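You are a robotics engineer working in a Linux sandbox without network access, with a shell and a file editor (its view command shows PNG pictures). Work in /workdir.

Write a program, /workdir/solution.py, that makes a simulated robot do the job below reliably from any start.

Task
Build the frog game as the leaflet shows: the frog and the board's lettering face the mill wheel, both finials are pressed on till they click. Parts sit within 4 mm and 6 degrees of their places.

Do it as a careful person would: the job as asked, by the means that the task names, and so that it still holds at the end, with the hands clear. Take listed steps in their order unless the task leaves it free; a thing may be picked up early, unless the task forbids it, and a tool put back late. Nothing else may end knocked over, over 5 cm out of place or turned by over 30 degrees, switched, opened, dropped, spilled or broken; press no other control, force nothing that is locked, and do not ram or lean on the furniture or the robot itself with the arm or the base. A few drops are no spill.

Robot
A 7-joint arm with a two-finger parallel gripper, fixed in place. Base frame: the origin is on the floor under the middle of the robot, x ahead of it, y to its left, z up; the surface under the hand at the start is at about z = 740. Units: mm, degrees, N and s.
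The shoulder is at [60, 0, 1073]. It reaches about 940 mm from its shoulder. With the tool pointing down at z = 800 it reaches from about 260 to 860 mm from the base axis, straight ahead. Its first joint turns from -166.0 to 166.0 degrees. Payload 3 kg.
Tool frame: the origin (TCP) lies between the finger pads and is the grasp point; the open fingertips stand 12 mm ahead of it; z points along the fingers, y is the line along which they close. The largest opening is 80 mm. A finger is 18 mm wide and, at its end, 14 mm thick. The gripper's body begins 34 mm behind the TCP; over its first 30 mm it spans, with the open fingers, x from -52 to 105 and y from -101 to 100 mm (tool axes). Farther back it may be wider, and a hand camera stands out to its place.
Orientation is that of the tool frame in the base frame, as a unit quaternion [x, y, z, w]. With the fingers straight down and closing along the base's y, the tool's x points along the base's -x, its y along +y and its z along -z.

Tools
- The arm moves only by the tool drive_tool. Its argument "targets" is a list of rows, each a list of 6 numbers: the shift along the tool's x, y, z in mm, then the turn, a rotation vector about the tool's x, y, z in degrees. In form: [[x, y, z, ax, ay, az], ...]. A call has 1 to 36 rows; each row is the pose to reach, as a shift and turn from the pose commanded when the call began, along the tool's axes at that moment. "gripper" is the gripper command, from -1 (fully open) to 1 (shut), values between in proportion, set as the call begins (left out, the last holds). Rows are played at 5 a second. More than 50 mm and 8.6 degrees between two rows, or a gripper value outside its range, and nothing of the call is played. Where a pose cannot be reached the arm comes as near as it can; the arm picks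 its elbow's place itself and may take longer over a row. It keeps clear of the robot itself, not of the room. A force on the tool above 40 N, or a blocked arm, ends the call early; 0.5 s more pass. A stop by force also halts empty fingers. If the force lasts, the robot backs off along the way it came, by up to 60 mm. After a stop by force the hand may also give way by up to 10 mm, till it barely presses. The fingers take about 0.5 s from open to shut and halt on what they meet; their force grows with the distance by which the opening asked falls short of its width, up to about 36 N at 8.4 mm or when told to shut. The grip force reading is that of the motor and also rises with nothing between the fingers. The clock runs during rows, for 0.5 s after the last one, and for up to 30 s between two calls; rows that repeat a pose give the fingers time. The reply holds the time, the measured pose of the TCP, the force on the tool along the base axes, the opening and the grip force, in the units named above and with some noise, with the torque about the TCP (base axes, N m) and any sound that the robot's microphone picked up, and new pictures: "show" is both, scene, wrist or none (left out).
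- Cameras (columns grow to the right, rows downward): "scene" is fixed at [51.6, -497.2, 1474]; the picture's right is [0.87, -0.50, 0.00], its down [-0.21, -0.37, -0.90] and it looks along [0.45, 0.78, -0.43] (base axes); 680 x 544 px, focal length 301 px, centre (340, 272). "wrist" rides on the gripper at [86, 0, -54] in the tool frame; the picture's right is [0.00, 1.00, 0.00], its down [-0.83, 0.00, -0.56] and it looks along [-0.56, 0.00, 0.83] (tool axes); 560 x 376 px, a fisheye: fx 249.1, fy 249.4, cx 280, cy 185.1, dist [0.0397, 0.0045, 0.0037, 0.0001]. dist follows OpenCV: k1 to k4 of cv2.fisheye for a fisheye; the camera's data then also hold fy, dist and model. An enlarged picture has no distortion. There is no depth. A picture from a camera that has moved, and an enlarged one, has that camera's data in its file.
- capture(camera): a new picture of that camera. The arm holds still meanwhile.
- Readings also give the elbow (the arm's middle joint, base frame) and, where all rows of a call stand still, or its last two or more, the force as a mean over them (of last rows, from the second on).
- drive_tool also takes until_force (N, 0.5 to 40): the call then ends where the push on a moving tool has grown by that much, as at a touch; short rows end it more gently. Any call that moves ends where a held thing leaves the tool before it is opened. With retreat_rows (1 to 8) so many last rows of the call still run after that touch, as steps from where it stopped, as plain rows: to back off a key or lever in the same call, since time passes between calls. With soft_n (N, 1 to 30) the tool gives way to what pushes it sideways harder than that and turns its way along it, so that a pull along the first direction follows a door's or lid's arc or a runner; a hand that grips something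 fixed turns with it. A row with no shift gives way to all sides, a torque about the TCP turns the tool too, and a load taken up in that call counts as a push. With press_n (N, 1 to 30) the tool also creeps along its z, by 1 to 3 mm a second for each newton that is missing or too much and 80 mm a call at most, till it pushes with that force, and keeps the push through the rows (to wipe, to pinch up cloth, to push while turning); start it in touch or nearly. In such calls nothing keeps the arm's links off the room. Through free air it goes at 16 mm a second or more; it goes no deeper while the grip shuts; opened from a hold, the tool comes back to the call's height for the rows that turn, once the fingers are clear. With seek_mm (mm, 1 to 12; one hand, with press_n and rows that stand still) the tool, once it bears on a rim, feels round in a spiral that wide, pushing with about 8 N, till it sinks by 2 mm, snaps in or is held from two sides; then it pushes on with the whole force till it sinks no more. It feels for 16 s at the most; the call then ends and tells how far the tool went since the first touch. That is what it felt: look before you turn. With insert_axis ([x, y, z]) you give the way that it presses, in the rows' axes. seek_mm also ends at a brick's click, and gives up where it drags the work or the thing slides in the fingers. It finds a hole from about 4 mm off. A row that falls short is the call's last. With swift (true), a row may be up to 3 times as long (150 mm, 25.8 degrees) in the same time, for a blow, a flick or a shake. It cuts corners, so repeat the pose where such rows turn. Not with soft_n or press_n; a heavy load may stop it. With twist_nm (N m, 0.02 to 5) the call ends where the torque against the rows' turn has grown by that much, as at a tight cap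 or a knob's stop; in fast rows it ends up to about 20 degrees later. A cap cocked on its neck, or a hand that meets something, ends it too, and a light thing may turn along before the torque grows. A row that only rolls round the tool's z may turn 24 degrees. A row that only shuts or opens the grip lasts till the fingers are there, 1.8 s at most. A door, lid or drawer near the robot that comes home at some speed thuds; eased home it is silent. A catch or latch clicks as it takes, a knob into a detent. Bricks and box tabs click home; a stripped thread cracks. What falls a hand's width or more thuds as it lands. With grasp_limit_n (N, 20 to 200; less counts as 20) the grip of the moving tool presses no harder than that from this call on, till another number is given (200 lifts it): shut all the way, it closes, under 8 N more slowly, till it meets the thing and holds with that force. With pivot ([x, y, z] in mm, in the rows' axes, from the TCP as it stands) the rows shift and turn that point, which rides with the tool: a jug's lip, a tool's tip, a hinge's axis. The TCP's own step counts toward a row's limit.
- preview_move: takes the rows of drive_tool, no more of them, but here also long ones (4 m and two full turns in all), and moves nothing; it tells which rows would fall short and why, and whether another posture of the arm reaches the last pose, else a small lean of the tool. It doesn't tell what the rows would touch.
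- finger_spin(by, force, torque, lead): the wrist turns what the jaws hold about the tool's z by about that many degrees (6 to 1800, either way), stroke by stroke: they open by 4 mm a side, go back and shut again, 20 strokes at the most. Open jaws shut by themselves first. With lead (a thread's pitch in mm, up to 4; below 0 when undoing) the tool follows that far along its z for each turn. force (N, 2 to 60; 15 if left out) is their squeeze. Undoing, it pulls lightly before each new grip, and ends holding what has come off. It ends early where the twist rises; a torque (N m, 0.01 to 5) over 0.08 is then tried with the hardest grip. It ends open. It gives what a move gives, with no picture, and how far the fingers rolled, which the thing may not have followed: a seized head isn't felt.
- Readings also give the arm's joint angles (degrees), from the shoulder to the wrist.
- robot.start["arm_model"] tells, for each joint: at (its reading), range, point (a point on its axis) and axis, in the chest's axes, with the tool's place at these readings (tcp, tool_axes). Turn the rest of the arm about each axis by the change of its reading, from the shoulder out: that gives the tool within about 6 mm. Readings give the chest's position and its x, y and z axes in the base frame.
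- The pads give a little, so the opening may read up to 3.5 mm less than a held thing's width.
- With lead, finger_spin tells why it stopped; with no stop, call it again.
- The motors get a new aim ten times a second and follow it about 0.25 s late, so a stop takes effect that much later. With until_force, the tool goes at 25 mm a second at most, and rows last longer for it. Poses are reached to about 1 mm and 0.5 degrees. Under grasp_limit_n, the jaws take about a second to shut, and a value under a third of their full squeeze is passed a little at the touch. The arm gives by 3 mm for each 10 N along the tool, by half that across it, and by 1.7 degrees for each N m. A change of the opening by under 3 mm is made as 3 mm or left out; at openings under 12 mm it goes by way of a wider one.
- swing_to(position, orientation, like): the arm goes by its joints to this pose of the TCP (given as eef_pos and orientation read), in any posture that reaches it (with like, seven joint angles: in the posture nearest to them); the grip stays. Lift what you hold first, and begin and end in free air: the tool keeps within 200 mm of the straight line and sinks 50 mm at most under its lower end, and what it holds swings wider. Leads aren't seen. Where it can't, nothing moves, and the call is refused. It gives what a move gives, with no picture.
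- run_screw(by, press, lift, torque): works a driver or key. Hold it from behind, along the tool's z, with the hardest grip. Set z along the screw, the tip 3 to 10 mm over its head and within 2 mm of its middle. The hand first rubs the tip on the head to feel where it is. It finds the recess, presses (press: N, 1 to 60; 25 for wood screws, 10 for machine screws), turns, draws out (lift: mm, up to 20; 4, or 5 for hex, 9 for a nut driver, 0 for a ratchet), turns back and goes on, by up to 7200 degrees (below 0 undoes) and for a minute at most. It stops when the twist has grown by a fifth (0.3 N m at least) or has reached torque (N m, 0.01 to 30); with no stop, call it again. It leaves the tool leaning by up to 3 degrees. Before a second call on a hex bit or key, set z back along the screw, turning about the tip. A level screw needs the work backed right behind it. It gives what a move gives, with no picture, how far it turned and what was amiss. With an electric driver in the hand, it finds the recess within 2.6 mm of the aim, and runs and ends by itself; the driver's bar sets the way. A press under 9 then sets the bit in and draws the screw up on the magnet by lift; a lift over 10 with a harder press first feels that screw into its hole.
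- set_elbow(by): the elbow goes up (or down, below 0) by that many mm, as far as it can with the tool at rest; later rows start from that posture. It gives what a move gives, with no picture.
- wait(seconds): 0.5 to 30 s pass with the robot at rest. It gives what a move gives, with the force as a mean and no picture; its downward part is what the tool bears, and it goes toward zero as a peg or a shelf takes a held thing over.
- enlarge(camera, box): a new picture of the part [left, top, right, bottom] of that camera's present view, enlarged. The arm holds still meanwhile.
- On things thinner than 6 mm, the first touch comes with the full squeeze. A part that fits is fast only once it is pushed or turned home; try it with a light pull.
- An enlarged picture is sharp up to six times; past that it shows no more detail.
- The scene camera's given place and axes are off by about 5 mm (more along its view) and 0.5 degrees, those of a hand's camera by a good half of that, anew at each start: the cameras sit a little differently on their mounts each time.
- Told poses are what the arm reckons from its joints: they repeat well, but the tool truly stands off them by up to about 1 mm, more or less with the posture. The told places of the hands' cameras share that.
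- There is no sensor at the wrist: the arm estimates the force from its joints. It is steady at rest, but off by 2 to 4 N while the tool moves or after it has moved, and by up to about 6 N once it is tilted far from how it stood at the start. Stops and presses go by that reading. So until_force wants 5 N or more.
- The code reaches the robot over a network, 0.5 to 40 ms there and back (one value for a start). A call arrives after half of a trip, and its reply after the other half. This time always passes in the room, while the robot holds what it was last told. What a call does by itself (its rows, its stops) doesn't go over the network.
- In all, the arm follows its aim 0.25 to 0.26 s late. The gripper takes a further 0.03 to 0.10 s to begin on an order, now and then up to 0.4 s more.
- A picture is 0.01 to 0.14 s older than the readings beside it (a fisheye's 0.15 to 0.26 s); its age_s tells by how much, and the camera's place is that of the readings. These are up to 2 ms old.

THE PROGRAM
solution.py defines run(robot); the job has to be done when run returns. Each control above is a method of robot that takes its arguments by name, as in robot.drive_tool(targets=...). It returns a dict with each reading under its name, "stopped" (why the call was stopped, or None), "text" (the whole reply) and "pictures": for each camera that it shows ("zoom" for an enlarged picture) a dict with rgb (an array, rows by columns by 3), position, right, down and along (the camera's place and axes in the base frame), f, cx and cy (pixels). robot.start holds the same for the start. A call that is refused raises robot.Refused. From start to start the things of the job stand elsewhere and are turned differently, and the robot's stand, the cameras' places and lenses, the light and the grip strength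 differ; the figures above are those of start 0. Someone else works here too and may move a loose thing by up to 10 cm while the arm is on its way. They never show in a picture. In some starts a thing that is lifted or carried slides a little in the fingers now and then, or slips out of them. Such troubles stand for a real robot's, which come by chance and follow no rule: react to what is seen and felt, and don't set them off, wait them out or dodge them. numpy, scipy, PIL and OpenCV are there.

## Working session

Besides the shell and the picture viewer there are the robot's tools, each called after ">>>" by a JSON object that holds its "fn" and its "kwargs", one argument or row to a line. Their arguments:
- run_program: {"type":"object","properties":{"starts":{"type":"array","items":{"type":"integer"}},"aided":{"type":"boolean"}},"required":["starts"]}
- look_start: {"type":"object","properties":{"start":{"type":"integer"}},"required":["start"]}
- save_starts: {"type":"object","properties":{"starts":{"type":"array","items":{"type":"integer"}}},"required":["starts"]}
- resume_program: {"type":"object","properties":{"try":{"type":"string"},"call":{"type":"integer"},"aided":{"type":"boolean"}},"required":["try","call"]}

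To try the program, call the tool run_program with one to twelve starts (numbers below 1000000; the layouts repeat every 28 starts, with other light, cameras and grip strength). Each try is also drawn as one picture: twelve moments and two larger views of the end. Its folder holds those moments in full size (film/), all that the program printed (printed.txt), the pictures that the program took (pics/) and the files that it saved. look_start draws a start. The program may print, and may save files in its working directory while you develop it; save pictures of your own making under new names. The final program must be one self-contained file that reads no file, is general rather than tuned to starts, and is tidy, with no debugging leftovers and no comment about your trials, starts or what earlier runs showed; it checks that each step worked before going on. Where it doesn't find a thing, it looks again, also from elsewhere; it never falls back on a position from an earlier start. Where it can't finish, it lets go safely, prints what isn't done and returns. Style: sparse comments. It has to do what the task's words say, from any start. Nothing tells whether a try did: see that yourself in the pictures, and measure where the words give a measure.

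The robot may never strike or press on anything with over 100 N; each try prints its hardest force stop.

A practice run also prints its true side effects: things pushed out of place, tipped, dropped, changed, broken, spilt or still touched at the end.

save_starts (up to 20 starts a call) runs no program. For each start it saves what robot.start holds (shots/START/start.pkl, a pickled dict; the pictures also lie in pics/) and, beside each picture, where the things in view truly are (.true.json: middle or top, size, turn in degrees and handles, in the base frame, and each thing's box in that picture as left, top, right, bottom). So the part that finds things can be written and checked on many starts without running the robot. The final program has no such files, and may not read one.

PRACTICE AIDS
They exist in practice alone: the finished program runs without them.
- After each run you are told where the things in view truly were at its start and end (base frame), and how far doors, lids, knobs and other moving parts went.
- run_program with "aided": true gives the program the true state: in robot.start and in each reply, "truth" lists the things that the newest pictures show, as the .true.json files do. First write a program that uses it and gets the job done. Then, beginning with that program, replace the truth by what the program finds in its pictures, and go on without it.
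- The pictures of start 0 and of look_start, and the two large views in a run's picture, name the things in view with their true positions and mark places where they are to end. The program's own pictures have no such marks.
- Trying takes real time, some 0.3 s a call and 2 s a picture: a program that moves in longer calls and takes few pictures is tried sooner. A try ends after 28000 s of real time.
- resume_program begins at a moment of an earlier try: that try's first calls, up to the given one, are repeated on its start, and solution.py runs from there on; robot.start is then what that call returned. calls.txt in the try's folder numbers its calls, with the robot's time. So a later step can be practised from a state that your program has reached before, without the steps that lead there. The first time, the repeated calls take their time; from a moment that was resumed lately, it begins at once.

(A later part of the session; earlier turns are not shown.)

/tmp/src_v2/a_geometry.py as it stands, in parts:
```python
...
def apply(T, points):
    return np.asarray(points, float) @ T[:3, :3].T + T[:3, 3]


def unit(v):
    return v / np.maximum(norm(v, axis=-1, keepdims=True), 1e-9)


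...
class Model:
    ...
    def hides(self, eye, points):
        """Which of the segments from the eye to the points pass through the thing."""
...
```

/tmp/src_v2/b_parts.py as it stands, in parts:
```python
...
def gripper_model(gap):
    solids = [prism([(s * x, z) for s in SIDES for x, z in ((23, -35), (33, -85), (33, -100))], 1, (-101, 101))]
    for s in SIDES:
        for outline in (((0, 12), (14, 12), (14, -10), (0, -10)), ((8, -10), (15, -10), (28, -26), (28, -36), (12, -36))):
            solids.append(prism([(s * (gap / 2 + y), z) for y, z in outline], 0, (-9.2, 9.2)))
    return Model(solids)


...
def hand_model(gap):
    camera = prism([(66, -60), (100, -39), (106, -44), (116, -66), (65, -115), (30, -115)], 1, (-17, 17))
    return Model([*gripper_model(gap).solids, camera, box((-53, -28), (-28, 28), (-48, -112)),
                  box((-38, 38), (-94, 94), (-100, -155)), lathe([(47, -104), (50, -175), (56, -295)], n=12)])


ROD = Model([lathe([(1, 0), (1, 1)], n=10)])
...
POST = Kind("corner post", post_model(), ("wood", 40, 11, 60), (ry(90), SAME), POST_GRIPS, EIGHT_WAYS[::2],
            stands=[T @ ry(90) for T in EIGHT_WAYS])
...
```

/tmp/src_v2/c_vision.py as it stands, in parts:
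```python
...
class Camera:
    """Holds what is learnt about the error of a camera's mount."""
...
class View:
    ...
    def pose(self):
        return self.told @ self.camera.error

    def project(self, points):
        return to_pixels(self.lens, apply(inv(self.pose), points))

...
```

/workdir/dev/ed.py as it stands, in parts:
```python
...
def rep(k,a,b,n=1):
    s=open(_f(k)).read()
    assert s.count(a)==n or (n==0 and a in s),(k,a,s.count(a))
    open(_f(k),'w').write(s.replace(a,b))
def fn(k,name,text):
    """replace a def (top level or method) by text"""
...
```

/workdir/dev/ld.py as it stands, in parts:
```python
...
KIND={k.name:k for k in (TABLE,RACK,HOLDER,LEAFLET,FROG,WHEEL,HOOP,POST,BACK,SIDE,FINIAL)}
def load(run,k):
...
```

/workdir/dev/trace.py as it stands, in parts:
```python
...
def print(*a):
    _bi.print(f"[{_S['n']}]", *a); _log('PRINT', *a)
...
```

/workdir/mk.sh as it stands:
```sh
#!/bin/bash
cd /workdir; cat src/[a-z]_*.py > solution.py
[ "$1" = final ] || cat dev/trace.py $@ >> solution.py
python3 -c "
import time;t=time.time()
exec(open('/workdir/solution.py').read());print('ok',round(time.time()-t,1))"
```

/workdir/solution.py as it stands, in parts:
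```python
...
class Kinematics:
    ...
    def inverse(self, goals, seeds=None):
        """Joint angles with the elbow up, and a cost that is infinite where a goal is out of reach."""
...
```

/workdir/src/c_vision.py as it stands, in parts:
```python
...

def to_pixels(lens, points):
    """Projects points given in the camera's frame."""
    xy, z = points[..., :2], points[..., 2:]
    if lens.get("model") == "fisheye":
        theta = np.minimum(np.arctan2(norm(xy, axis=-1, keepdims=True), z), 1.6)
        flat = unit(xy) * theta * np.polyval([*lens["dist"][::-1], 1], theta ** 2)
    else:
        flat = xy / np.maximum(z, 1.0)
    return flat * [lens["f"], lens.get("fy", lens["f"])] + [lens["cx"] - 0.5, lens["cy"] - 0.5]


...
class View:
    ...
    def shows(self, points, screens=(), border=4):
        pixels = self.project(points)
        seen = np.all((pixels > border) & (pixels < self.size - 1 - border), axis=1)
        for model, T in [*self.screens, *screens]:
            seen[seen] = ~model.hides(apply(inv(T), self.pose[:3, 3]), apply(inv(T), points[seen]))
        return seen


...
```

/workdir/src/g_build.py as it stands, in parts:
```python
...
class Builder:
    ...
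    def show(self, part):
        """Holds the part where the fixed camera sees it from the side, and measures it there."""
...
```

```bash
cd /workdir && sed -n 291,562p src/g_build.py
```

```text
        for k in np.flatnonzero(np.isfinite(costs)):
            arm.fixed.screens = arm.body(poses[k], joints[k])
            costs[k] += norm(joints[k] - arm.joints) / 100 - 12 * min(scene.exposure(part, poses[k], arm.fixed), 0.4)
        self.travel(poses[np.argmin(costs)])
        scene.measure_held(part)

    def line_up(self, part, place, shown):
        """Brings the held part over the place and measures both. False if the move has to be planned anew."""
        arm, scene, before = self.arm, self.scene, part.local
        if apart(raised(place.pose, place.depth), part.pose)[0] > 30:
            self.travel(place.pose @ inv(part.local))
            if scene.refresh():
                return False
        self.must(arm.drive(raised(place.pose @ inv(part.local), place.depth + 26), 12))
        if place.stand:
            scene.measure_stand(place.stand, arm.zoom(apply(place.pose, [0, 0, min(place.depth - 20, 0)]), 70))
        if not scene.measure_held(part, place.stand) and not shown:
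            self.show(part)
            return apart(before, part.local)[1] < 8 and self.line_up(part, place, True)
        return apart(before, part.local)[1] < 8

    def lodge(self, part, place):
        arm, clicks = self.arm, self.arm.clicks
        for attempt, offset in enumerate([(0, 0), (0, 0), (1.5, 0), (-1.5, 0), (0, 1.5), (0, -1.5)]):
            if not self.line_up(part, place, attempt > 0):
                return
            self.lower(place.pose @ shift(*offset) @ inv(part.local), place.depth)
            if abs(part.pose[2, 3] - place.pose[2, 3]) < 3.2:
                part.clicked, part.detour = arm.clicks > clicks, False
                return self.release(part, part.seat if place.stand is part.seat.stand else place)
            self.must(arm.rise(place.pose[2, 3] + place.depth + 20 - part.pose[2, 3], 8))
            if attempt % 3 == 0 and part.kind not in (FROG, WHEEL, FINIAL):
                before = part.local
                self.show(part)
                if apart(before, part.local)[1] > 8:
                    raise Trouble("it turned in the fingers")
        part.detour = not part.detour
        raise Trouble("it doesn't go into its place")

    def ways_out(self, part):
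        """Level shifts along which a part can slide, first those after which it can be gripped."""
        scene, model, pose = self.scene, part.model, part.pose
        others = [(m, T, min(distance(model, pose, m, T, 3), 3) - 2) for m, T in scene.screens(part)]
        ways = []
        for direction in apply(rz(heading(pose[:3, 2])), circle(1, 4 if part.kind is FINIAL else 16)):
            for length in range(10, 151, 10):
                way = length * direction
                if scene.inland(part.middle + way) < min(scene.inland(part.middle), 0) - 1:
                    break
                if any(distance(model, shift(*way) @ pose, m, T, 3) < least for m, T, least in others):
                    break
                ways += [way] * (length in (20, 40, 70, 110, 150))

        def gain(way):
            end = part.middle + way
            return min(scene.elbow_room(part, end), 120) - 0.25 * norm(way) - max(0, norm(end[:2]) - 800)

        halfway = []
        for way in sorted(ways, key=gain, reverse=True)[:16]:
            if next(self.holds(part, levelled(model, shift(*way) @ pose, scene.floor(part.middle + way))), None):
                yield way
            elif gain(way) > gain(0 * way):
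                halfway.append(way)
        yield from halfway

    def pushes(self, part, ahead):
        """Tool poses and joint angles that put one finger of the open hand behind the part, best first."""
        things, points = self.scene.screens(), apply(part.pose, part.model.wire) - part.middle
        lane = points[abs(points @ np.cross(EZ, ahead)) < 14]
        rear = lane[lane @ ahead < (lane @ ahead).min() + 6]
        tip = part.middle + ((rear @ ahead).min() - 12) * ahead + max(rear[:, 2].max() - 5, points[:, 2].min() + 6) * EZ
        turns = list(itertools.product(range(0, 360, 10), range(-40, 41, 8), range(-16, 17, 8), SIDES))
        poses = [shift(*tip) @ rz(a) @ DOWN @ ry(tilt) @ rx(roll) @ shift(0, 47 * side, -12) for a, tilt, roll, side in turns]
        joints, costs = self.effort(poses, HOVER)
        costs += [abs(tilt) / 30 + abs(roll) / 16 - 3 * side * T[:3, 1] @ ahead for T, (_, tilt, roll, side) in zip(poses, turns)]
        free = ((costs[k] + 3 * cost, k) for k in np.argsort(costs)[:np.isfinite(costs).sum()]
                if (cost := self.crowding(poses[k], joints[k], 80, things, -1)) < np.inf)
        return [(poses[k], joints[k]) for _, k in sorted(itertools.islice(free, 30))]

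    def plan_nudge(self, part):
        """A tool pose relative to the part's middle, and the shift by which to push from there."""
        pushes = lru_cache(maxsize=None)(lambda *ahead: self.pushes(part, np.array(ahead)))
        others = self.scene.screens(part)
        for way in self.ways_out(part):
            for start, joints in pushes(*unit(way).round(4)):
                path = line(start, shift(*way + 5 * unit(way)) @ start, 15)
                checks = zip(path, *self.kinematics.inverse(path, joints))
                if all(cost + self.crowding(T, q, 80, others, -1) < np.inf for T, q, cost in checks):
                    return shift(*-part.middle) @ start, way + 5 * unit(way)

    def nudge(self, part):
        """Pushes a part that can't be gripped where it is."""
        for T in self.vantages(part.middle, ((0, 20), (180, 25), (0, 10), (90, 10), (-90, 10), (0, 0)))[:1]:
            self.travel(T)
            if not self.scene.measure(part):
                return
        arm, plan = self.arm, self.plan_nudge(part)
        if plan is None:
            part.lose()
            raise Impasse("there is no way to get at it")
        behind, way = plan
        self.travel(shift(*part.middle) @ behind)
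        self.must(arm.drive(shift(*part.middle + HOVER * EZ) @ behind, 12, gripper=-1))
        if not self.scene.measure(part):
            return
        self.must(arm.settle(shift(*part.middle) @ behind, (35, 4, 0)))
        start = arm.pose
        arm.drive(shift(*way) @ start, 3, until_force=9)
        part.put(arm.pose @ inv(start) @ part.pose)
        part.lose()
        self.must(arm.drive(shift(*-4 * unit(way)) @ arm.pose, 3) and arm.drive(self.aloft(arm.pose), 15))

    def press(self, part):
        """Pushes a finial down with the shut fingertips till it clicks."""
        arm, scene, clicks = self.arm, self.scene, self.arm.clicks
        crown = apply(part.pose, [0, 0, 34])
        poses = [shift(*crown) @ rz(heading(crown)) @ ry(-lean) @ rz(a) @ DOWN @ shift(z=-12)
                 for lean in (0, 8, 16) for a in range(0, 360, 30)]
        joints, costs = self.effort(poses, 60)
        costs += [angle(T[:3, 2], -EZ) / 5 + self.crowding(T, q, 0, scene.screens(part)) for T, q in zip(poses, joints)]
        touch = inv(part.pose) @ poses[np.argmin(costs)]
        self.travel(part.pose @ touch)
        if scene.refresh():
            return
        arm.set_gap(0)
        self.must(arm.settle(part.pose @ touch, (20, 12)))
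        rest = arm.push
        arm.drive(raised(part.pose @ touch, -5), 2, until_force=12)
        for _ in range(12):
            if arm.clicks > clicks or arm.push - rest > 30 or not arm.rise(-2.5, 1.5):
                break
        part.clicked = arm.clicks > clicks
        self.must(arm.rise(HOVER + 10, 10))
        if not part.clicked:
            raise Trouble("it did not click")

    def inspect(self, parts, here):
        """Makes sure that parts sit in their seats, looking from other sides at those in doubt."""
        scene, table = self.scene, self.scene.table
        doubtful = [part for part in parts if not (here and scene.confirm(part))]
        front = heading(table.pose[:3, 1]) - heading(table.middle - self.kinematics.shoulder)
        for turn in (0, 70, -70, 140, -140):
            if doubtful:
                target = np.mean([part.middle for part in doubtful], axis=0)
                for T in self.vantages(target, [(front + turn + a, tilt) for a in (0, 25, -25) for tilt in (0, 12, -12)], 1130)[:1]:
                    self.travel(T)
                    scene.refresh()
                    scene.measure_stand(table, self.arm.zoom(table.middle, 190))
                    doubtful = [part for part in doubtful if not scene.confirm(part)]
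        for part in reversed(doubtful):
            print(f"{part.name}: it is not in its place")
            part.lose()

    def advance(self, part):
        """Takes the next step toward seating the part."""
        scene = self.scene
        for thing in scene.fixtures + [part]:
            if thing.pose is None:
                self.find(thing)
        if part.seated:
            return self.press(part)
        if part.kind is BACK and not part.read:
            return self.read_board(part)
        pose = None if part is scene.held() else part.pose
        move = self.route(part, pose) if pose is None or next(self.holds(part, pose), None) else None
        if move is None and pose is not None:
            return self.nudge(part)
        move = move or self.plan(part, scene.stopovers(part))
        if move is None:
            raise Impasse("there is no place to put it")
        if pose is not None:
            part.bound_for = [move.place] * (move.place.stand is not part.seat.stand)
            return self.pick(part, move.grip)
        self.lodge(part, move.place)
        if part.seated:
            self.inspect([part], here=True)

    def persist(self, name, step):
        """Repeats a step till it reports success, unless it goes wrong too often."""
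        troubles = 0
        for _ in range(30):
            try:
                if step():
                    return True
            except (Trouble, self.arm.robot.Refused) as trouble:
                print(f"{name}: {trouble}")
                troubles += getattr(trouble, "weight", 1)
                if troubles > 7:
                    break
        return False

    def work_on(self, part, done):
        def step():
            if not done():
                self.advance(part)
            return done()

        return self.persist(part.name, step)

    def put_aside(self, part):
        part.detour = True
        self.work_on(part, lambda: not part.detour)
        self.let_go()

    def fetch_finials(self, part):
        """Brings in finials that would be out of reach once this part and those after it stand."""
        scene = self.scene
        built = {p: p.seat.pose for p in scene.parts if p.kind is not FINIAL}
        for finial in [p for p in scene.known() if p.kind is FINIAL and not p.seated]:
            posts = [p for p in scene.parts if p.carrier is scene.holder]
            now, later = self.access(finial, {}), self.access(finial, built)
            if now == later == np.inf and self.access(finial, dict.fromkeys(posts)) < np.inf:
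                if self.access(finial, {part: built[part]}) < np.inf:
                    continue
                for post in posts:
                    if self.access(finial, {}) == np.inf:
                        self.put_aside(post)
            if later >= now + 4:
                self.put_aside(finial)

    def install(self, part):
        if part.pose is not None and not part.seated:
            self.share_seats(part)
        if part.kind in (POST, BACK):
            self.fetch_finials(part)
        return self.work_on(part, lambda: part.done)

    def let_go(self):
        """Sets down what the hand still holds."""
        arm, part = self.arm, self.scene.held()
        if part:
            poses = [shift(*p - part.middle) @ raised(arm.pose, part.middle[2] - bottom(part.model, part.pose))
                     for p in self.scene.clearings(part)]
            for T, joints, cost in zip(poses, *self.effort(poses, HOVER)):
                if cost + self.crowding(T, joints, 80, self.scene.screens(part)) < np.inf:
                    with suppress(Trouble, arm.robot.Refused):
                        self.travel(T)
                        break
        if self.scene.held():
            arm.drive(raised(arm.pose, BENCH_Z - 5 - bottom(part.model, part.pose)), 3, until_force=7)
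            arm.set_gap(arm.gap + 15)
            part.lose()
            arm.rise(HOVER, 15)

    def review(self):
        if self.scene.table.pose is None:
            self.find(self.scene.table)
        self.inspect(self.scene.parts, here=False)
        return True

    def build(self):
        parts = self.scene.parts
        if not self.persist("survey", self.survey):
            return
        for _ in range(3):
            if not all(part.done or self.install(part) for part in parts):
                return
            if self.persist("last look", self.review) and all(part.done for part in parts):
                return

    def finish(self):
        self.let_go()
        self.arm.drive(self.aloft(self.arm.pose))
        self.arm.set_gap(80)
        missing = [part.name for part in self.scene.parts if not part.done]
        print(f"Not done: {', '.join(missing)}." if missing else "The frog game is built.")


def run(robot):
    builder = Builder(robot)
    builder.build()
    builder.finish()
```

```bash
cd /workdir && cat dev/trace.py dev/x_collect.py dev/x_drop.py dev/ed.py dev/res.py lg.sh fv.sh; ls runs | tail -40
```

```text
# ================= practice-only tracing
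import pickle as _pk, time as _tm, traceback as _tb, sys as _sys, builtins as _bi, os as _os
np.set_printoptions(precision=2, suppress=True, linewidth=200)
_S = dict(n=0, t=0, k=0, truth=[], b=None, depth=0, f=None, quiet=0, fits=[])
def _log(*a):
    if _S['f'] is None: _S['f'] = open('log.txt', 'w')
    _bi.print(*a, file=_S['f'], flush=True)
def print(*a):
    _bi.print(f"[{_S['n']}]", *a); _log('PRINT', *a)
class _Robot:
    def __init__(s, r): s.r = r; s.start = r.start; s.Refused = r.Refused
    def __getattr__(s, name):
        def call(**kw):
            try: r = getattr(s.r, name)(**kw)
            except s.r.Refused as e:
                _log('  REFUSED', name, e); raise
            _S['n'] += 1
            if r.get('truth'): _S['truth'] = r['truth']
            if 'eef_pos' in r:
                _S['t'] = r['time']
                o = {k: (round(v, 2) if isinstance(v, float) else v) for k, v in kw.items() if k not in ('targets', 'position', 'orientation', 'like')}
                snd = ['sound', r['heard']] if 'heard' in r else []
                _log(f"  #{_S['n']} {r['time']:.0f}s {name[:5]}", len(kw.get('targets', [])), o, r['eef_pos'], 'F', r['wrist_force'], 'g', r['finger_gap'], r['stopped'] or '', *snd)
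            return r
        return call
def _overlay(view, m, T, screens):
    im = view.lens['rgb'].copy()
    i, o = visible_edges(m, T, view, screens)
    for u, oo in zip(view.project(apply(T, m.points[i])), o):
        cv2.circle(im, (int(u[0] * 16), int(u[1] * 16)), 12, (0, 255, 255) if oo else (0, 0, 255), -1, cv2.LINE_AA, 4)
    return im
def _name(m):
    return next((k.name for k in (TABLE, RACK, HOLDER, LEAFLET, FROG, WHEEL, HOOP, POST, BACK, SIDE, FINIAL) if k.model is m), 'stand')
def _report(tag, model, guess, f, views, screens, pivot=None):
    if f.pose is None: _log(' ', tag, _name(model), 'none'); return
    _S['k'] += 1
    P = shift(*apply(f.pose, model.middle)) if pivot is None else pivot
    c = apply(f.pose, model.middle)
    tr = min([t for t in _S['truth'] if t['name'] == _name(model)], key=lambda t: norm(t['centre'] - c), default='')
    if tr: tr = f"{(tr['centre'] - c).round(1)} {tr['yaw']:.0f}/{tr.get('tilt')}"
    _log(f"  FIT{_S['k']} {tag} {_name(model)} q={f.quality:.2f}/{f.merit:.2f} n={f.count}", c.round(), f"{heading(f.pose[:3, 2 * (model is FINIAL.model)]):.0f}/{angle(f.pose[:3, 2], EZ):.0f}", 'd', '' if guess is None else untwist(inv(P) @ f.pose @ inv(guess) @ P).round(1), 'tr', tr)
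    ims = [_overlay(v, model, f.pose, screens) for v in views]
    cv2.imwrite(f"f{_S['k']:03d}.jpg", np.hstack([cv2.resize(i, (i.shape[1] * 440 // i.shape[0], 440), interpolation=cv2.INTER_AREA) for i in ims])[..., ::-1], [1, 80])
    b = _S['b']
    _pk.dump(dict(tag=tag, name=_name(model), guess=guess, pose=f.pose, T=b.arm.pose, gap=b.arm.gap, error=b.arm.camera.error, call=_S['n'],
                  things=[(t.name, t.pose) for t in b.scene.fixtures + b.scene.parts],
                  truth=_S['truth'], joints=b.arm.joints, gripped=b.scene.held() and b.scene.held().gripped, views=[dict(v.lens, error=v.camera.error, fixed=v.camera is not b.arm.camera, screens=[T for _, T in v.screens], rgb=cv2.imencode('.jpg', v.lens['rgb'][..., ::-1], [1, 96, cv2.IMWRITE_JPEG_SAMPLING_FACTOR, cv2.IMWRITE_JPEG_SAMPLING_FACTOR_444])[1]) for v in views]), open(f"f{_S['k']:03d}.pkl", 'wb'))
_fit, _search = fit, search
def fit(model, guess, views, sigma, screens=(), pivot=None, **kw):
    f = _fit(model, guess, views, sigma, screens, pivot, **kw)
    tag = _sys._getframe(1).f_code.co_name
    _S['fits'].append((f, views, screens, model))
    if tag == 'refresh' and (f.merit > .3 or f.count <= 30) or tag == 'align' and sigma[0] < 1: _log('  ok', _name(model), f'{f.quality:.2f}', f.count, np.array(apart(guess, f.pose)))
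    elif not _S['quiet']: _report(tag, model, guess, f, views, screens, pivot)
    return f
def search(model, rests, radius, views, screens, *a):
    _S['quiet'] += 1; f = _search(model, rests, radius, views, screens, *a); _S['quiet'] -= 1
    _report('search', model, None, f, views, screens)
    return f
def _multi(name):
    fn = getattr(Scene, name)
    def w(self, part, *a):
        g = part.pose; _S['fits'] = []; _S['quiet'] += 1
        try: r = fn(self, part, *a)
        finally: _S['quiet'] -= 1
        F = _S['fits']
        F = [f for f in F if f[3] is part.model]
        f = max(F, key=lambda f: f[0].merit) if name == 'confirm' else min(F, key=lambda f: sum(apart(f[0].pose, part.pose)))
        _report(name, part.model, g, *f[:3], None if name == 'confirm' else self.arm.pose)
        if name == 'confirm' and not r: _log('UNCONFIRMED')
        if name != 'confirm' and f is not F[0]: _log(f'SLID from {F[0][0].merit:.2f} n={F[0][0].count}', r)
        return r
    setattr(Scene, name, w)
_multi('confirm'); _multi('measure_held')
_cal = calibrate
def calibrate(camera, *a, **k):
    r = _cal(camera, *a, **k); _log('CAL', untwist(camera.error), r[0][:3, 3], r[1]); return r
def _wrap(cls, name):
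    fn = getattr(cls, name, None)
    if fn is None: return
    def w(self, *a, **k):
        if cls is Builder: _S['b'] = self
        pass
        _log(name.upper(), *[x.name for x in a if isinstance(x, Thing)]); t = _tm.process_time()
        r = fn(self, *a, **k)
        if name == 'route': _log('  ->', None if r is None else (round(float(r.cost), 1), r.grip.pose[:3, 3].round(1), r.grip.pose[:3, 2], r.grip.pose[:3, 0].round(), r.grip.opening, r.place.stand and r.place.stand.name, r.place.pose[:3, 3].round()), f'{_tm.process_time() - t:.1f}s')
        return r
    setattr(cls, name, w)
for _n in 'build find route pick lodge press inspect survey show nudge read_board let_go put_aside'.split(): _wrap(Builder, _n)
_settle = Arm.settle
def _s(self, goal, heights):
    r = _settle(self, goal, heights); _log('  settled', self.pose[:3, 3] - goal[:3, 3], untwist(inv(goal) @ self.pose)[3:], 'goal', goal[:3, 3], 'q', self.joints.round(0)); return r
Arm.settle = _s
_run = run
def run(robot):
    t = _tm.time()
    try: _run(_Robot(robot))
    except Exception: _log(_tb.format_exc()); print(_tb.format_exc()[-120:])
    print(f"end {_S['t']:.0f}s real {_tm.time() - t:.0f}s cpu {_tm.process_time():.0f}s")


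def _pack(b, v): return dict(v.lens, error=v.camera.error, fixed=v.camera is not b.arm.camera, screens=[T for _, T in v.screens], rgb=cv2.imencode('.png', v.lens['rgb'][..., ::-1])[1])
def _round(b, k, part, seen):
    arm, sc = b.arm, b.scene
    full, tr = [], {}
    for v in b.tour():
        full.append(_pack(b, v))
        for t in _S['truth']: tr[t['name'], tuple(np.round(t['centre']))] = t
    zooms, me = [], None
    if part:
        c = [t for t in tr.values() if t['name'] == part.name and all(norm(np.subtract(t['centre'], s['centre'])) > 3 for s in seen if s['name'] == part.name)]
        c = c or [t for t in tr.values() if t['name'] == part.name and norm((t['centre'] - part.hint)[:2]) < 30]
        if c:
            me = min(c, key=lambda t: norm(t['centre'] - part.hint)); p = np.array(me['centre'])
            for T in b.vantages(p, ((0, 5), (180, 15), (90, 5), (-90, 5), (0, 20), (180, 28)))[:3]:
                b.travel(T); zooms.append(_pack(b, arm.zoom(p, part.model.radius + 30)))
            zooms.append(_pack(b, arm.watch(p, part.model.radius + 30)))
        print(part.name, part.hint.round(), me and (me['centre'], me.get('tilt')))
    _pk.dump(dict(full=full, zooms=zooms, truth=list(tr.values()), me=me, part=part and sc.parts.index(part), hint=part and part.hint, ground=sc.ground,
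                  things=[(t.name, t.pose, t.carrier and t.carrier.name) for t in sc.fixtures + sc.parts]), open(f'r{k:02d}.pkl', 'wb'))
    return list(tr.values())
def _build(b):
    _S['b'] = b; arm, sc = b.arm, b.scene
    b.survey()
    rng = np.random.default_rng(int(arm.lens['rgb'].sum()))
    seen = _round(b, 0, None, [])
    order = [0, 1, rng.integers(2, 4), rng.integers(4, 6), *rng.permutation([6, rng.integers(7, 9)]), rng.integers(9, 11)]
    for k, i in enumerate(rng.permutation(order)):
        part = sc.parts[i]
        try:
            for _ in range(3):
                if not sc.held():
                    g = (m := b.plan(part, [part.seat], part.pose) if part.seat.stand.pose is not None else None) and m.grip or next(b.holds(part, part.pose), None)
                    if g: b.pick(part, g)
            if not sc.held(): continue
            goal = (part.seat.pose if part.kind is not FINIAL else sc.parts[rng.integers(4, 6)].seat.pose) @ inv(part.local)
            A = b.aloft(arm.pose, 35 * (i > 4)); f = rng.uniform(0.02, 1)
            arm.drive(A); arm.drive(shift(*f * (goal - A)[:2, 3]) @ A @ rz(rng.uniform(-40, 40) * f))
            arm.set_gap(arm.gap + 14); arm.rest(); part.lose(); arm.set_gap(80)
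        except Trouble as e:
            print(part.name, e)
            if sc.held(): part.lose(); arm.set_gap(80)
        if part.pose is None: seen = _round(b, k + 1, part, seen)
Builder.build = _build; Builder.finish = lambda b: None


# forced drops, for practice only
_rng = None
_travel, _dropped = Builder.travel, []
def _t(self, goal):
    global _rng
    _rng = _rng or np.random.default_rng(int(self.arm.lens['rgb'].sum()))
    part = self.scene.held()
    if part and part.kind in DROP and part not in _dropped and _sys._getframe(1).f_code.co_name == 'line_up':
        _dropped.append(part)
        if _rng.random() < CHANCE:
            a, b = self.aloft(self.arm.pose), self.aloft(goal)
            T = shift(*(_rng.choice([0, .3, .6, .9]) * (b - a)[:3, 3])) @ a
            self.arm.drive(a); self.arm.drive(T)
            self.arm.set_gap(self.arm.gap + 14); self.arm.rest(); self.arm.set_gap(0)
            print('FORCED', part.name); self.must(True)
    _travel(self, goal)
Builder.travel = _t
DROP, CHANCE = (FROG, WHEEL, HOOP, POST, SIDE), 0.45
import re,glob
def _f(k): return glob.glob(f'/workdir/src/{k}_*.py')[0] if len(k)==1 else '/workdir/'+k
def rep(k,a,b,n=1):
    s=open(_f(k)).read()
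    assert s.count(a)==n or (n==0 and a in s),(k,a,s.count(a))
    open(_f(k),'w').write(s.replace(a,b))
def fn(k,name,text):
    """replace a def (top level or method) by text"""
    s=open(_f(k)).read()
    ms=list(re.finditer(r'^( *)def '+name+r'\(',s,re.M));assert len(ms)==1,(name,len(ms))
    m=ms[0];ind=len(m[1])
    e=re.compile(r'\n+ {0,%d}[^ \n]'%ind).search(s,m.end())
    end=e.start() if e else len(s.rstrip('\n'))
    start=m.start()
    if not text.strip(): start=len(s[:start].rstrip('\n'))
    open(_f(k),'w').write(s[:start]+text.strip('\n')+s[end:])
import sys,re,glob
for d in sys.argv[1:]:
    L=open(d+'/log.txt').read().split('\n')
    out=[];cur=None
    for l in L:
        if l.startswith('LODGE'): out.append([l[6:8],0,''])
        elif out and "'until_force': 7" in l: out[-1][1]+=1
        elif out and l.startswith('SLID'): out[-1][2]+='s'
        elif out and l.startswith('UNCONF'): out[-1][2]+='u'
    print(d.split('/')[-1],' '.join(f'{a}{b}{c}' for a,b,c in out))
    for l in open(d+'/printed.txt'): print('    ',l.rstrip()[:170])
#!/bin/bash
# brief log
grep -v "^  ok\|wait 0\|^ROUTE" $1/log.txt | grep "^[A-Z]\|FIT\|settled\|stopped\|until_force': [1-8]\|sound\|REFUSED\|->" | sed 's/the force on the tool changed.*pose now lies/../; s/array//g; s/  */ /g; s/ goal \[.*\] q/ q/' | cut -c1-${2:-170}
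#!/bin/bash
d=$1; shift; fs=""; for i in "$@"; do fs="$fs $d/f$(printf %03d $i).jpg"; done
python3 - $fs <<'P'
import sys,cv2
sys.path.insert(0,'/workdir/dev')
from vm import show
f=sys.argv[1:]
show([cv2.imread(x)[...,::-1] for x in f],'/workdir/v/a.jpg',min(3,len(f)) if len(f)!=4 else 2,labels=[x[-7:-4] for x in f])
P
010_start1
010_start7
011_start7
012_start3
012_start4
013_start3
013_start4
014_start0
015_start30
015_start33
015_start41
016_start29
016_start31
016_start34
016_start36
016_start37
016_start38
016_start39
016_start40
016_start42
016_start43
017_start31
019_start37
020_start57
020_start62
020_start68
021_start28
021_start38
022_start28
022_start38
022_start44
022_start45
023_start45
023_start46
024_start47
024_start48
024_start49
024_start50
024_start51
024_start52
```

```bash
cd /workdir && ./mk.sh final && grep -h "REFUSED" runs/*/log.txt | sed 's/[0-9.-]\+/N/g' | sort | uniq -c | sort -rn | head; grep -n -B3 -A8 "REFUSED" runs/024_start52/log.txt | cut -c1-260 | head -40; for d in runs/01[2-9]* runs/02[0-2]*; do grep -H "slipped\|slid\|FORCED" $d/printed.txt | sed 's/runs.//;s/.printed.txt//' | cut -c1-90; done
```

```text
ok 1.1
     19   REFUSED swing_to it found no way there; nothing moved
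86-  #84 109s swing 0 {} [780.0, 268.4, 1074.1] F [0.0, 2.3, -0.6] g 80.0 
87-  #85 110s wait 0 {'seconds': 0.5} [779.2, 269.8, 1074.4] F [0.7, 1.8, -0.6] g 80.0 
88-  #87 113s swing 0 {} [235.1, 588.9, 1114.1] F [-0.1, 0.9, -0.4] g 80.0 
89:  REFUSED swing_to it found no way there; nothing moved
90-  #88 120s drive 20 {} [-179.8, 366.6, 1091.2] F [1.0, 1.8, 0.1] g 80.0 
91-  #89 122s wait 0 {'seconds': 0.5} [-179.8, 366.6, 1091.2] F [0.8, 1.6, 0.0] g 80.0 
92-PRINT side board [311. 629. 982.] ([-247.0, 56.0, 44.0], 94)
93-PICK frog
94-PRINT frog there is no free way there
95-PICK hoop
96-PRINT hoop there is no free way there
97-PICK corner post
016_start31:[424] finial: it slid in the fingers
016_start36:[373] corner post: it slid in the fingers
016_start37:[523] finial: it slid in the fingers
016_start37:[542] finial: it slid in the fingers
016_start38:[356] finial: it slipped out of the fingers
016_start39:[71] mill wheel: it slipped out of the fingers
016_start42:[321] side board: it slipped out of the fingers
016_start42:[354] finial: it slid in the fingers
016_start42:[371] finial: it slid in the fingers
016_start43:[385] finial: it slipped out of the fingers
020_start57:[188] FORCED corner post
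020_start57:[188] corner post: it slipped out of the fingers
020_start62:[43] FORCED frog
020_start62:[43] frog: it slipped out of the fingers
020_start62:[219] FORCED hoop
020_start62:[219] hoop: it slipped out of the fingers
020_start62:[355] FORCED corner post
020_start62:[355] corner post: it slipped out of the fingers
020_start68:[112] FORCED hoop
020_start68:[112] hoop: it slipped out of the fingers
020_start68:[302] FORCED corner post
020_start68:[302] corner post: it slipped out of the fingers
020_start68:[485] FORCED side board
020_start68:[485] side board: it slipped out of the fingers
021_start38:[105] hoop: it slipped out of the fingers
022_start45:[206] corner post: it slipped out of the fingers
```

```bash
cd /workdir && grep -c REFUSED runs/*/log.txt | grep -v ":0"; sed -n 74,90p runs/024_start52/log.txt | cut -c1-200; sed -n 84,92p runs/024_start52/calls.txt | cut -c1-420; ls runs/024_start52 | head -30; python3 - <<'P'
import pickle,glob
s=pickle.load(open(sorted(glob.glob('/workdir/shots/*/start.pkl'))[0],'rb'))
print(s['arm_model']['range'])
P
```

```text
runs/013_start4/log.txt:1
runs/016_start31/log.txt:1
runs/016_start42/log.txt:12
runs/019_start37/log.txt:1
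runs/020_start62/log.txt:1
runs/022_start28/log.txt:1
runs/024_start51/log.txt:1
runs/024_start52/log.txt:1
  #66 88s swing 0 {} [553.1, 159.2, 1075.5] F [2.0, 2.4, -0.2] g 80.0 
  #67 89s wait 0 {'seconds': 0.5} [553.1, 159.4, 1075.4] F [2.1, 2.3, -0.1] g 80.0 
  #69 91s swing 0 {} [421.6, 392.6, 1075.2] F [-0.1, 1.6, 1.1] g 80.0 
  #70 92s wait 0 {'seconds': 0.5} [421.8, 392.5, 1075.3] F [-0.2, 1.2, 1.1] g 80.0 
  #72 94s swing 0 {} [168.6, 550.8, 1075.1] F [2.0, -0.4, 0.3] g 80.0 
  #73 96s wait 0 {'seconds': 0.5} [168.6, 550.8, 1075.1] F [2.0, -0.2, 0.4] g 80.0 
  #75 101s swing 0 {} [100.5, 818.4, 1075.9] F [0.3, 0.5, 0.1] g 80.0 
  #76 102s wait 0 {'seconds': 0.5} [100.6, 818.4, 1075.8] F [0.2, 0.5, 0.3] g 80.0 
  #78 104s swing 0 {} [362.9, 741.0, 1075.3] F [-1.1, 1.5, 0.1] g 80.0 
  #79 104s wait 0 {'seconds': 0.5} [362.2, 741.2, 1075.3] F [-1.2, 1.7, -0.2] g 80.0 
  #81 107s swing 0 {} [649.5, 508.4, 1075.0] F [1.4, 0.1, 0.8] g 80.0 
  #82 108s wait 0 {'seconds': 0.5} [649.7, 508.4, 1074.4] F [0.1, 0.2, 0.7] g 80.0 
  #84 109s swing 0 {} [780.0, 268.4, 1074.1] F [0.0, 2.3, -0.6] g 80.0 
  #85 110s wait 0 {'seconds': 0.5} [779.2, 269.8, 1074.4] F [0.7, 1.8, -0.6] g 80.0 
  #87 113s swing 0 {} [235.1, 588.9, 1114.1] F [-0.1, 0.9, -0.4] g 80.0 
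  REFUSED swing_to it found no way there; nothing moved
  #88 120s drive 20 {} [-179.8, 366.6, 1091.2] F [1.0, 1.8, 0.1] g 80.0 
84 109.3 s swing_to
85 110.3 s wait
86 110.4 s capture
87 113.3 s swing_to
88 120.5 s drive_tool
89 121.5 s wait
90 121.5 s enlarge
91 121.5 s enlarge
calls.txt
f001.jpg
f001.pkl
f002.jpg
f002.pkl
f003.jpg
f003.pkl
f004.jpg
f004.pkl
f005.jpg
f005.pkl
f006.jpg
f006.pkl
f007.jpg
f007.pkl
f008.jpg
f008.pkl
f009.jpg
f009.pkl
f010.jpg
f010.pkl
f011.jpg
f011.pkl
f012.jpg
f012.pkl
f013.jpg
f013.pkl
f014.jpg
f014.pkl
f015.jpg
[[-164.0, 164.0], [-99.0, 99.0], [-164.0, 164.0], [6.0, 174.0], [-164.0, 164.0], [-33.0, 179.0], [-209.0, 119.0]]
```

```bash
cd /workdir && cat dev/pl.py | head -45; cat dev/ld.py dev/vm.py; cat > /tmp/t.py <<'P'
import pickle,glob,sys
exec(open('/workdir/solution.py').read())
np.set_printoptions(precision=1,suppress=True,linewidth=200)
s=pickle.load(open('/workdir/shots/24/start.pkl','rb'))
K=Kinematics(s)
for f in sorted(glob.glob('/workdir/runs/024_start52/r*.pkl')):
    d=pickle.load(open(f,'rb')); print(f[-7:],len(d['full']),len(d['zooms']),d['me'] and d['me']['centre'])
print([ (n,p[:3,3]) for n,p,c in d['things'] if n in('leaflet','game table')])
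for z in d['zooms']: print(z['screens'][0][:3])
T=d['zooms'][0]['screens'][0]
print(K.inverse([T]))
P
python3 /tmp/t.py
```

```text
from ld import *
import json
def world(s):
    st=pickle.load(open(f'/workdir/shots/{s}/start.pkl','rb'))
    class R:
        start=st
        def capture(s,camera): return st
    b=Builder(R());sc=b.scene
    tr=[]
    for f in glob.glob(f'/workdir/shots/{s}/pics/*.true.json'):
        j=json.load(open(f));tr+=j if isinstance(j,list) else j['things']
    tr=list({(t['name'],tuple(t['centre'])):t for t in tr}.values())
    def P(t):
        T=shift(*t['centre'])@rz(t['yaw'])
        if t['name']=='mill wheel': return T
        if t['name']=='finial': T=T@ry(90)
        return T@shift(z=-t['size'][2]/2)
    by=lambda n:[P(t) for t in tr if t['name']==n]
    sc.table.put(by('game table')[0])
    if by('back board'): sc.rack.put(by('back board')[0]@inv(sc.parts[6].local))
    h=by('hoop')
    if len(h)==2: H=h[0].copy();H[:3,3]=(h[0][:3,3]+h[1][:3,3])/2;sc.holder.put(H@shift(0,30,-5.5))
    sc.leaflet.put(pickle.load(open('/workdir/dev/leaf.pkl','rb'))[s])
    for p,T in zip(sc.parts[:1],by('frog')): p.put(raised(T,.5))
    for p,T in zip(sc.parts[1:2],by('mill wheel')): p.put(raised(T,.4))
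    for p,T in zip(sc.parts[-2:],by('finial')): p.put(T)
    for t in sc.known(): sc.ground+=list(apply(t.pose,t.model.hull)[:,:2])
    return b
def state(run,k):
    d=load(run,k);b=world(int(run.split('start')[1])%28);sc=b.scene
    for t,(n,T) in zip(sc.fixtures+sc.parts,d['things']):
        t.carrier=None;t.local=T
    return b,d
def tell(b,p):
    t=time.time();out=f' {p.name[:2]} '
    c=b.route(p,p.pose)
    if not c: return out+f'NONE({time.time()-t:.0f}s)'
    out+='%.0f:%d%s'%(c.cost,angle(c.grip.at(p.pose)[:3,2],-EZ)+.5,'L'*int(c.grip.lean[2,2]<.999))
    if c.place.stand is not p.seat.stand: out+=f'[w{c.grip.width:.0f} via {c.place.stand and c.place.stand.name} {angle(c.place.pose[:3,2],EZ):.0f} {time.time()-t:.0f}s]'
    return out

def sim(b,p,until):
    out=''
    for _ in range(4):
        if until(): break
import sys,pickle,glob,time
sys.path.insert(0,'/workdir/dev')
for _f in sorted(glob.glob('/workdir/src/[a-z]_*.py')): exec(open(_f).read())
from vm import show
np.set_printoptions(precision=2,suppress=True,linewidth=170)
KIND={k.name:k for k in (TABLE,RACK,HOLDER,LEAFLET,FROG,WHEEL,HOOP,POST,BACK,SIDE,FINIAL)}
def load(run,k):
    d=pickle.load(open(glob.glob(f'/workdir/runs/{run}/f{k:03d}.pkl')[0],'rb'))
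    V=[]
    for v in d['views']:
        cam=Camera();cam.error=v.get('error',d['error']);S=v.get('screens',[d['T']])
        S=[(hand_model(round(d['gap'])),S[0])]+[(ROD,T) for T in S[1:]] if v.get('fixed') else [(gripper_model(round(d['gap'])),S[0])]
        V.append(View(dict(v,rgb=cv2.imdecode(v['rgb'],1)[...,::-1].copy()),cam,S))
    d['views']=V
    ref=d['guess'] if d['guess'] is not None else d['pose']
    d['screens']=[(KIND[n].model,T) for n,T in d['things'] if T is not None and not(n==d['name'] and min(apart(T,ref)[0],apart(T,d['pose'])[0])<20)]
    return d
def overlay(view,items,screens=(),s=1):
    im=cv2.resize(view.lens['rgb'],None,fx=s,fy=s,interpolation=cv2.INTER_CUBIC).copy()
    for m,T in items:
        i,o=visible_edges(m,T,view,screens)
        for u,oo in zip(view.project(apply(T,m.points[i])),o):
            u=(u+.5)*s-.5
            cv2.circle(im,(int(u[0]*16),int(u[1]*16)),10,(0,255,255) if oo else (0,0,255),-1,cv2.LINE_AA,4)
    return im
import sys,pickle,numpy as np,cv2
from PIL import Image
def show(ims,out,cols=3,gamma=0.75,labels=None):
    h=max(i.shape[0] for i in ims);w=max(i.shape[1] for i in ims)
    M=np.zeros((h*(-(-len(ims)//cols)),w*cols,3),np.uint8)
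    for k,i in enumerate(ims):
        j=(255*(i/255.)**gamma).astype(np.uint8).copy()
        if j.ndim==2: j=np.dstack([j]*3)
        if labels is not None: cv2.putText(j,str(labels[k]),(4,16),0,.5,(255,255,0),1)
        M[k//cols*h:k//cols*h+i.shape[0],k%cols*w:k%cols*w+i.shape[1]]=j
    Image.fromarray(M).save(out,quality=92)
if __name__=='__main__':
    V=pickle.load(open(sys.argv[1]+'/views.pkl','rb'))
    idx=[int(a) for a in sys.argv[3:]]
    show([V[i]['rgb'] for i in idx],sys.argv[2],labels=idx,cols=3 if len(idx)!=4 else 2)
r00.pkl 7 0 None
r01.pkl 7 2 [-247.0, 56.0, 44.0]
[('game table', array([434.8, 537.6, 739.7])), ('leaflet', array([587.1, 799. , 739.7]))]
[[   0.2    1.     0.  -179.8]
 [   1.    -0.2    0.1  366.6]
 [   0.1   -0.    -1.  1091.2]]
[[   0.2    1.     0.  -179.8]
 [   1.    -0.2    0.1  366.6]
 [   0.1   -0.    -1.  1091.2]]
(array([[ 124.6,  -21.9,   -0.1,  139.5,   -4.3,   58.9, -131.7]]), array([0.]))
```

```bash
cd /workdir && cat > /tmp/e.py <<'P'
import sys; sys.path.insert(0,'/workdir/dev')
from ed import *
fn('a','hides','''
    def entry(self, eye, points):
        """How far along each segment from the eye to a point the thing begins; 1 where it isn't met."""
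        rays = points - eye
        t = np.clip(rays @ (self.middle - eye) / np.sum(rays * rays, axis=1), 0, 1)
        near = np.flatnonzero(norm(eye + t[:, None] * rays - self.middle, axis=1) < self.radius)
        first = np.ones(len(points))
        for solid in self.solids if len(near) else []:
            rate = rays[near] @ solid.planes[:, :3].T + 1e-12
            t = -(solid.planes[:, :3] @ eye + solid.planes[:, 3]) / rate
            enter = np.where(rate < 0, t, 0).max(1)
            met = enter < np.minimum(np.where(rate > 0, t, 1).min(1), first[near])
            first[near[met]] = enter[met]
        return first
''')
rep('c',"seen[seen] = ~model.hides(apply(inv(T), self.pose[:3, 3]), apply(inv(T), points[seen]))\n        return seen",
"""seen[seen] = model.entry(apply(inv(T), self.pose[:3, 3]), apply(inv(T), points[seen])) == 1
        return seen

    def ranges(self, screens, far=2000):
        \"\"\"For each pixel of a fisheye view, the distance to the first of the placed models.\"\"\"
        lens, theta = self.lens, np.linspace(0, 1.6, 200)
        pixels = np.dstack(np.meshgrid(*(np.arange(1, n, 2) for n in self.size)))
        flat = (pixels.reshape(-1, 2) - [lens["cx"], lens["cy"]]) / [lens["f"], lens["fy"]]
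        theta = np.interp(norm(flat, axis=1, keepdims=True), bent(lens, theta), theta)
        ends = apply(self.pose, far * np.c_[unit(flat) * np.sin(theta), np.cos(theta)])
        first = np.min([model.entry(apply(inv(T), self.pose[:3, 3]), apply(inv(T), ends))
                        for model, T in [*self.screens, *screens]], axis=0)
        return cv2.resize(np.float32(far * first).reshape(pixels.shape[:2]), self.size, interpolation=cv2.INTER_NEAREST)""")
rep('c','''def to_pixels(''','''def bent(lens, theta):
    return theta * np.polyval([*lens["dist"][::-1], 1], theta ** 2)


def to_pixels(''')
rep('c','''flat = unit(xy) * theta * np.polyval([*lens["dist"][::-1], 1], theta ** 2)''','flat = unit(xy) * bent(lens, theta)')
P
python3 /tmp/e.py; grep -n "hides(" src/*.py dev/*.py
cat > dev/dr.py <<'P'
from ld import *
def unpack(v):
    cam=Camera();cam.error=v['error'];S=v['screens']
    S=[(hand_model(80),S[0])]+[(ROD,T) for T in S[1:]] if v['fixed'] else [(gripper_model(80),S[0])]
    return View(dict(v,rgb=cv2.imdecode(v['rgb'],1)[...,::-1].copy()),cam,S)
def rnd(f):
    d=pickle.load(open(f,'rb'));d['full']=[unpack(v) for v in d['full']];d['zooms']=[unpack(v) for v in d['zooms']]
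    d['screens']=[(KIND[n].model,T) for n,T,c in d['things'] if T is not None]
    if d['part'] is not None: d['kind']=KIND[d['things'][4+d['part']][0]]
    return d
def cases(pat='*'):
    for r in sorted(glob.glob('/workdir/runs/02[34]_start*')):
        F=sorted(glob.glob(r+'/r*.pkl'))
        for a,b in zip(F,F[1:]):
            import fnmatch
            name=r[-2:]+b[-7:-4]
            if any(fnmatch.fnmatch(name,p) for p in pat.split(',')): yield name,rnd(a),rnd(b)
P
cat > dev/t1.py <<'P'
from dr import *
ims=[];L=[]
for name,a,b in cases():
    print(name,b['kind'].name[:6],b['me'] and (np.int0(b['me']['centre']) if 0 else b['me']['centre'][2],b['me'].get('tilt')),end=' | ')
    if b['kind'] is POST and len(ims)<12:
        p=np.array(b['me']['centre'])
        k=np.argmin([norm(v.project(p)-[280,150]) for v in b['full']])
        u,v=a['full'][k],b['full'][k]
        d=abs(np.log(u.rgb+10)-np.log(v.rgb+10)).max(2)
        ims+=[v.lens['rgb'],np.uint8(np.clip(d*800,0,255))];L+=[name,'']
show(ims[:8],'/workdir/v/a.jpg',4,labels=L,gamma=1)
P
cd dev && python3 t1.py
```

```text
45r01 corner (808.0, 0) | 45r02 hoop (779.0, 0) | 45r04 finial (824.0, 90) | 45r05 frog (777.0, 0) | 45r06 back b (799.0, 0) | 45r07 mill w (754.0, 90) | 46r01 finial (824.0, 90) | 46r02 corner (751.0, 90) | 46r03 back b (807.0, 0) | 46r05 mill w (754.0, 0) | 46r06 hoop (759.0, 59) | 46r07 frog (759.0, 99) | 47r01 corner (872.0, 0) | 47r02 finial (754.0, 90) | 47r03 mill w (754.0, 0) | 47r04 hoop (744.0, 90) | 47r05 back b (803.0, 23) | 47r06 frog (853.0, 0) | 48r01 back b (807.0, 95) | 48r02 hoop (779.0, 13) | 48r03 side b (786.0, 0) | 48r04 frog (853.0, 0) | 48r05 finial (781.0, 71) | 48r06 mill w (57.0, 90) | 48r07 corner (751.0, 90) | 49r01 corner (872.0, 0) | 49r02 back b (804.0, 68) |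 49r03 hoop (795.0, 0) | 49r04 side b (794.0, 8) | 49r05 mill w (825.0, 37) | 49r06 frog (759.0, 99) | 49r07 finial (765.0, 0) | 50r01 side b (786.0, 0) | 50r02 frog (777.0, 0) | 50r03 corner (809.0, 21) | 50r04 hoop (744.0, 90) | 50r05 mill w (816.0, 43) | 50r06 finial (824.0, 90) | 50r07 back b (768.0, 69) | 51r01 back b (816.0, 57) | 51r02 mill w (754.0, 90) | 51r03 hoop (779.0, 0) | 51r04 side b (35.0, 75) | 51r05 corner (751.0, 90) | 51r06 frog (777.0, 0) | 51r07 finial (757.0, 0) | 52r01 side b (44.0, 94) | 
```

View /workdir/v/a.jpg

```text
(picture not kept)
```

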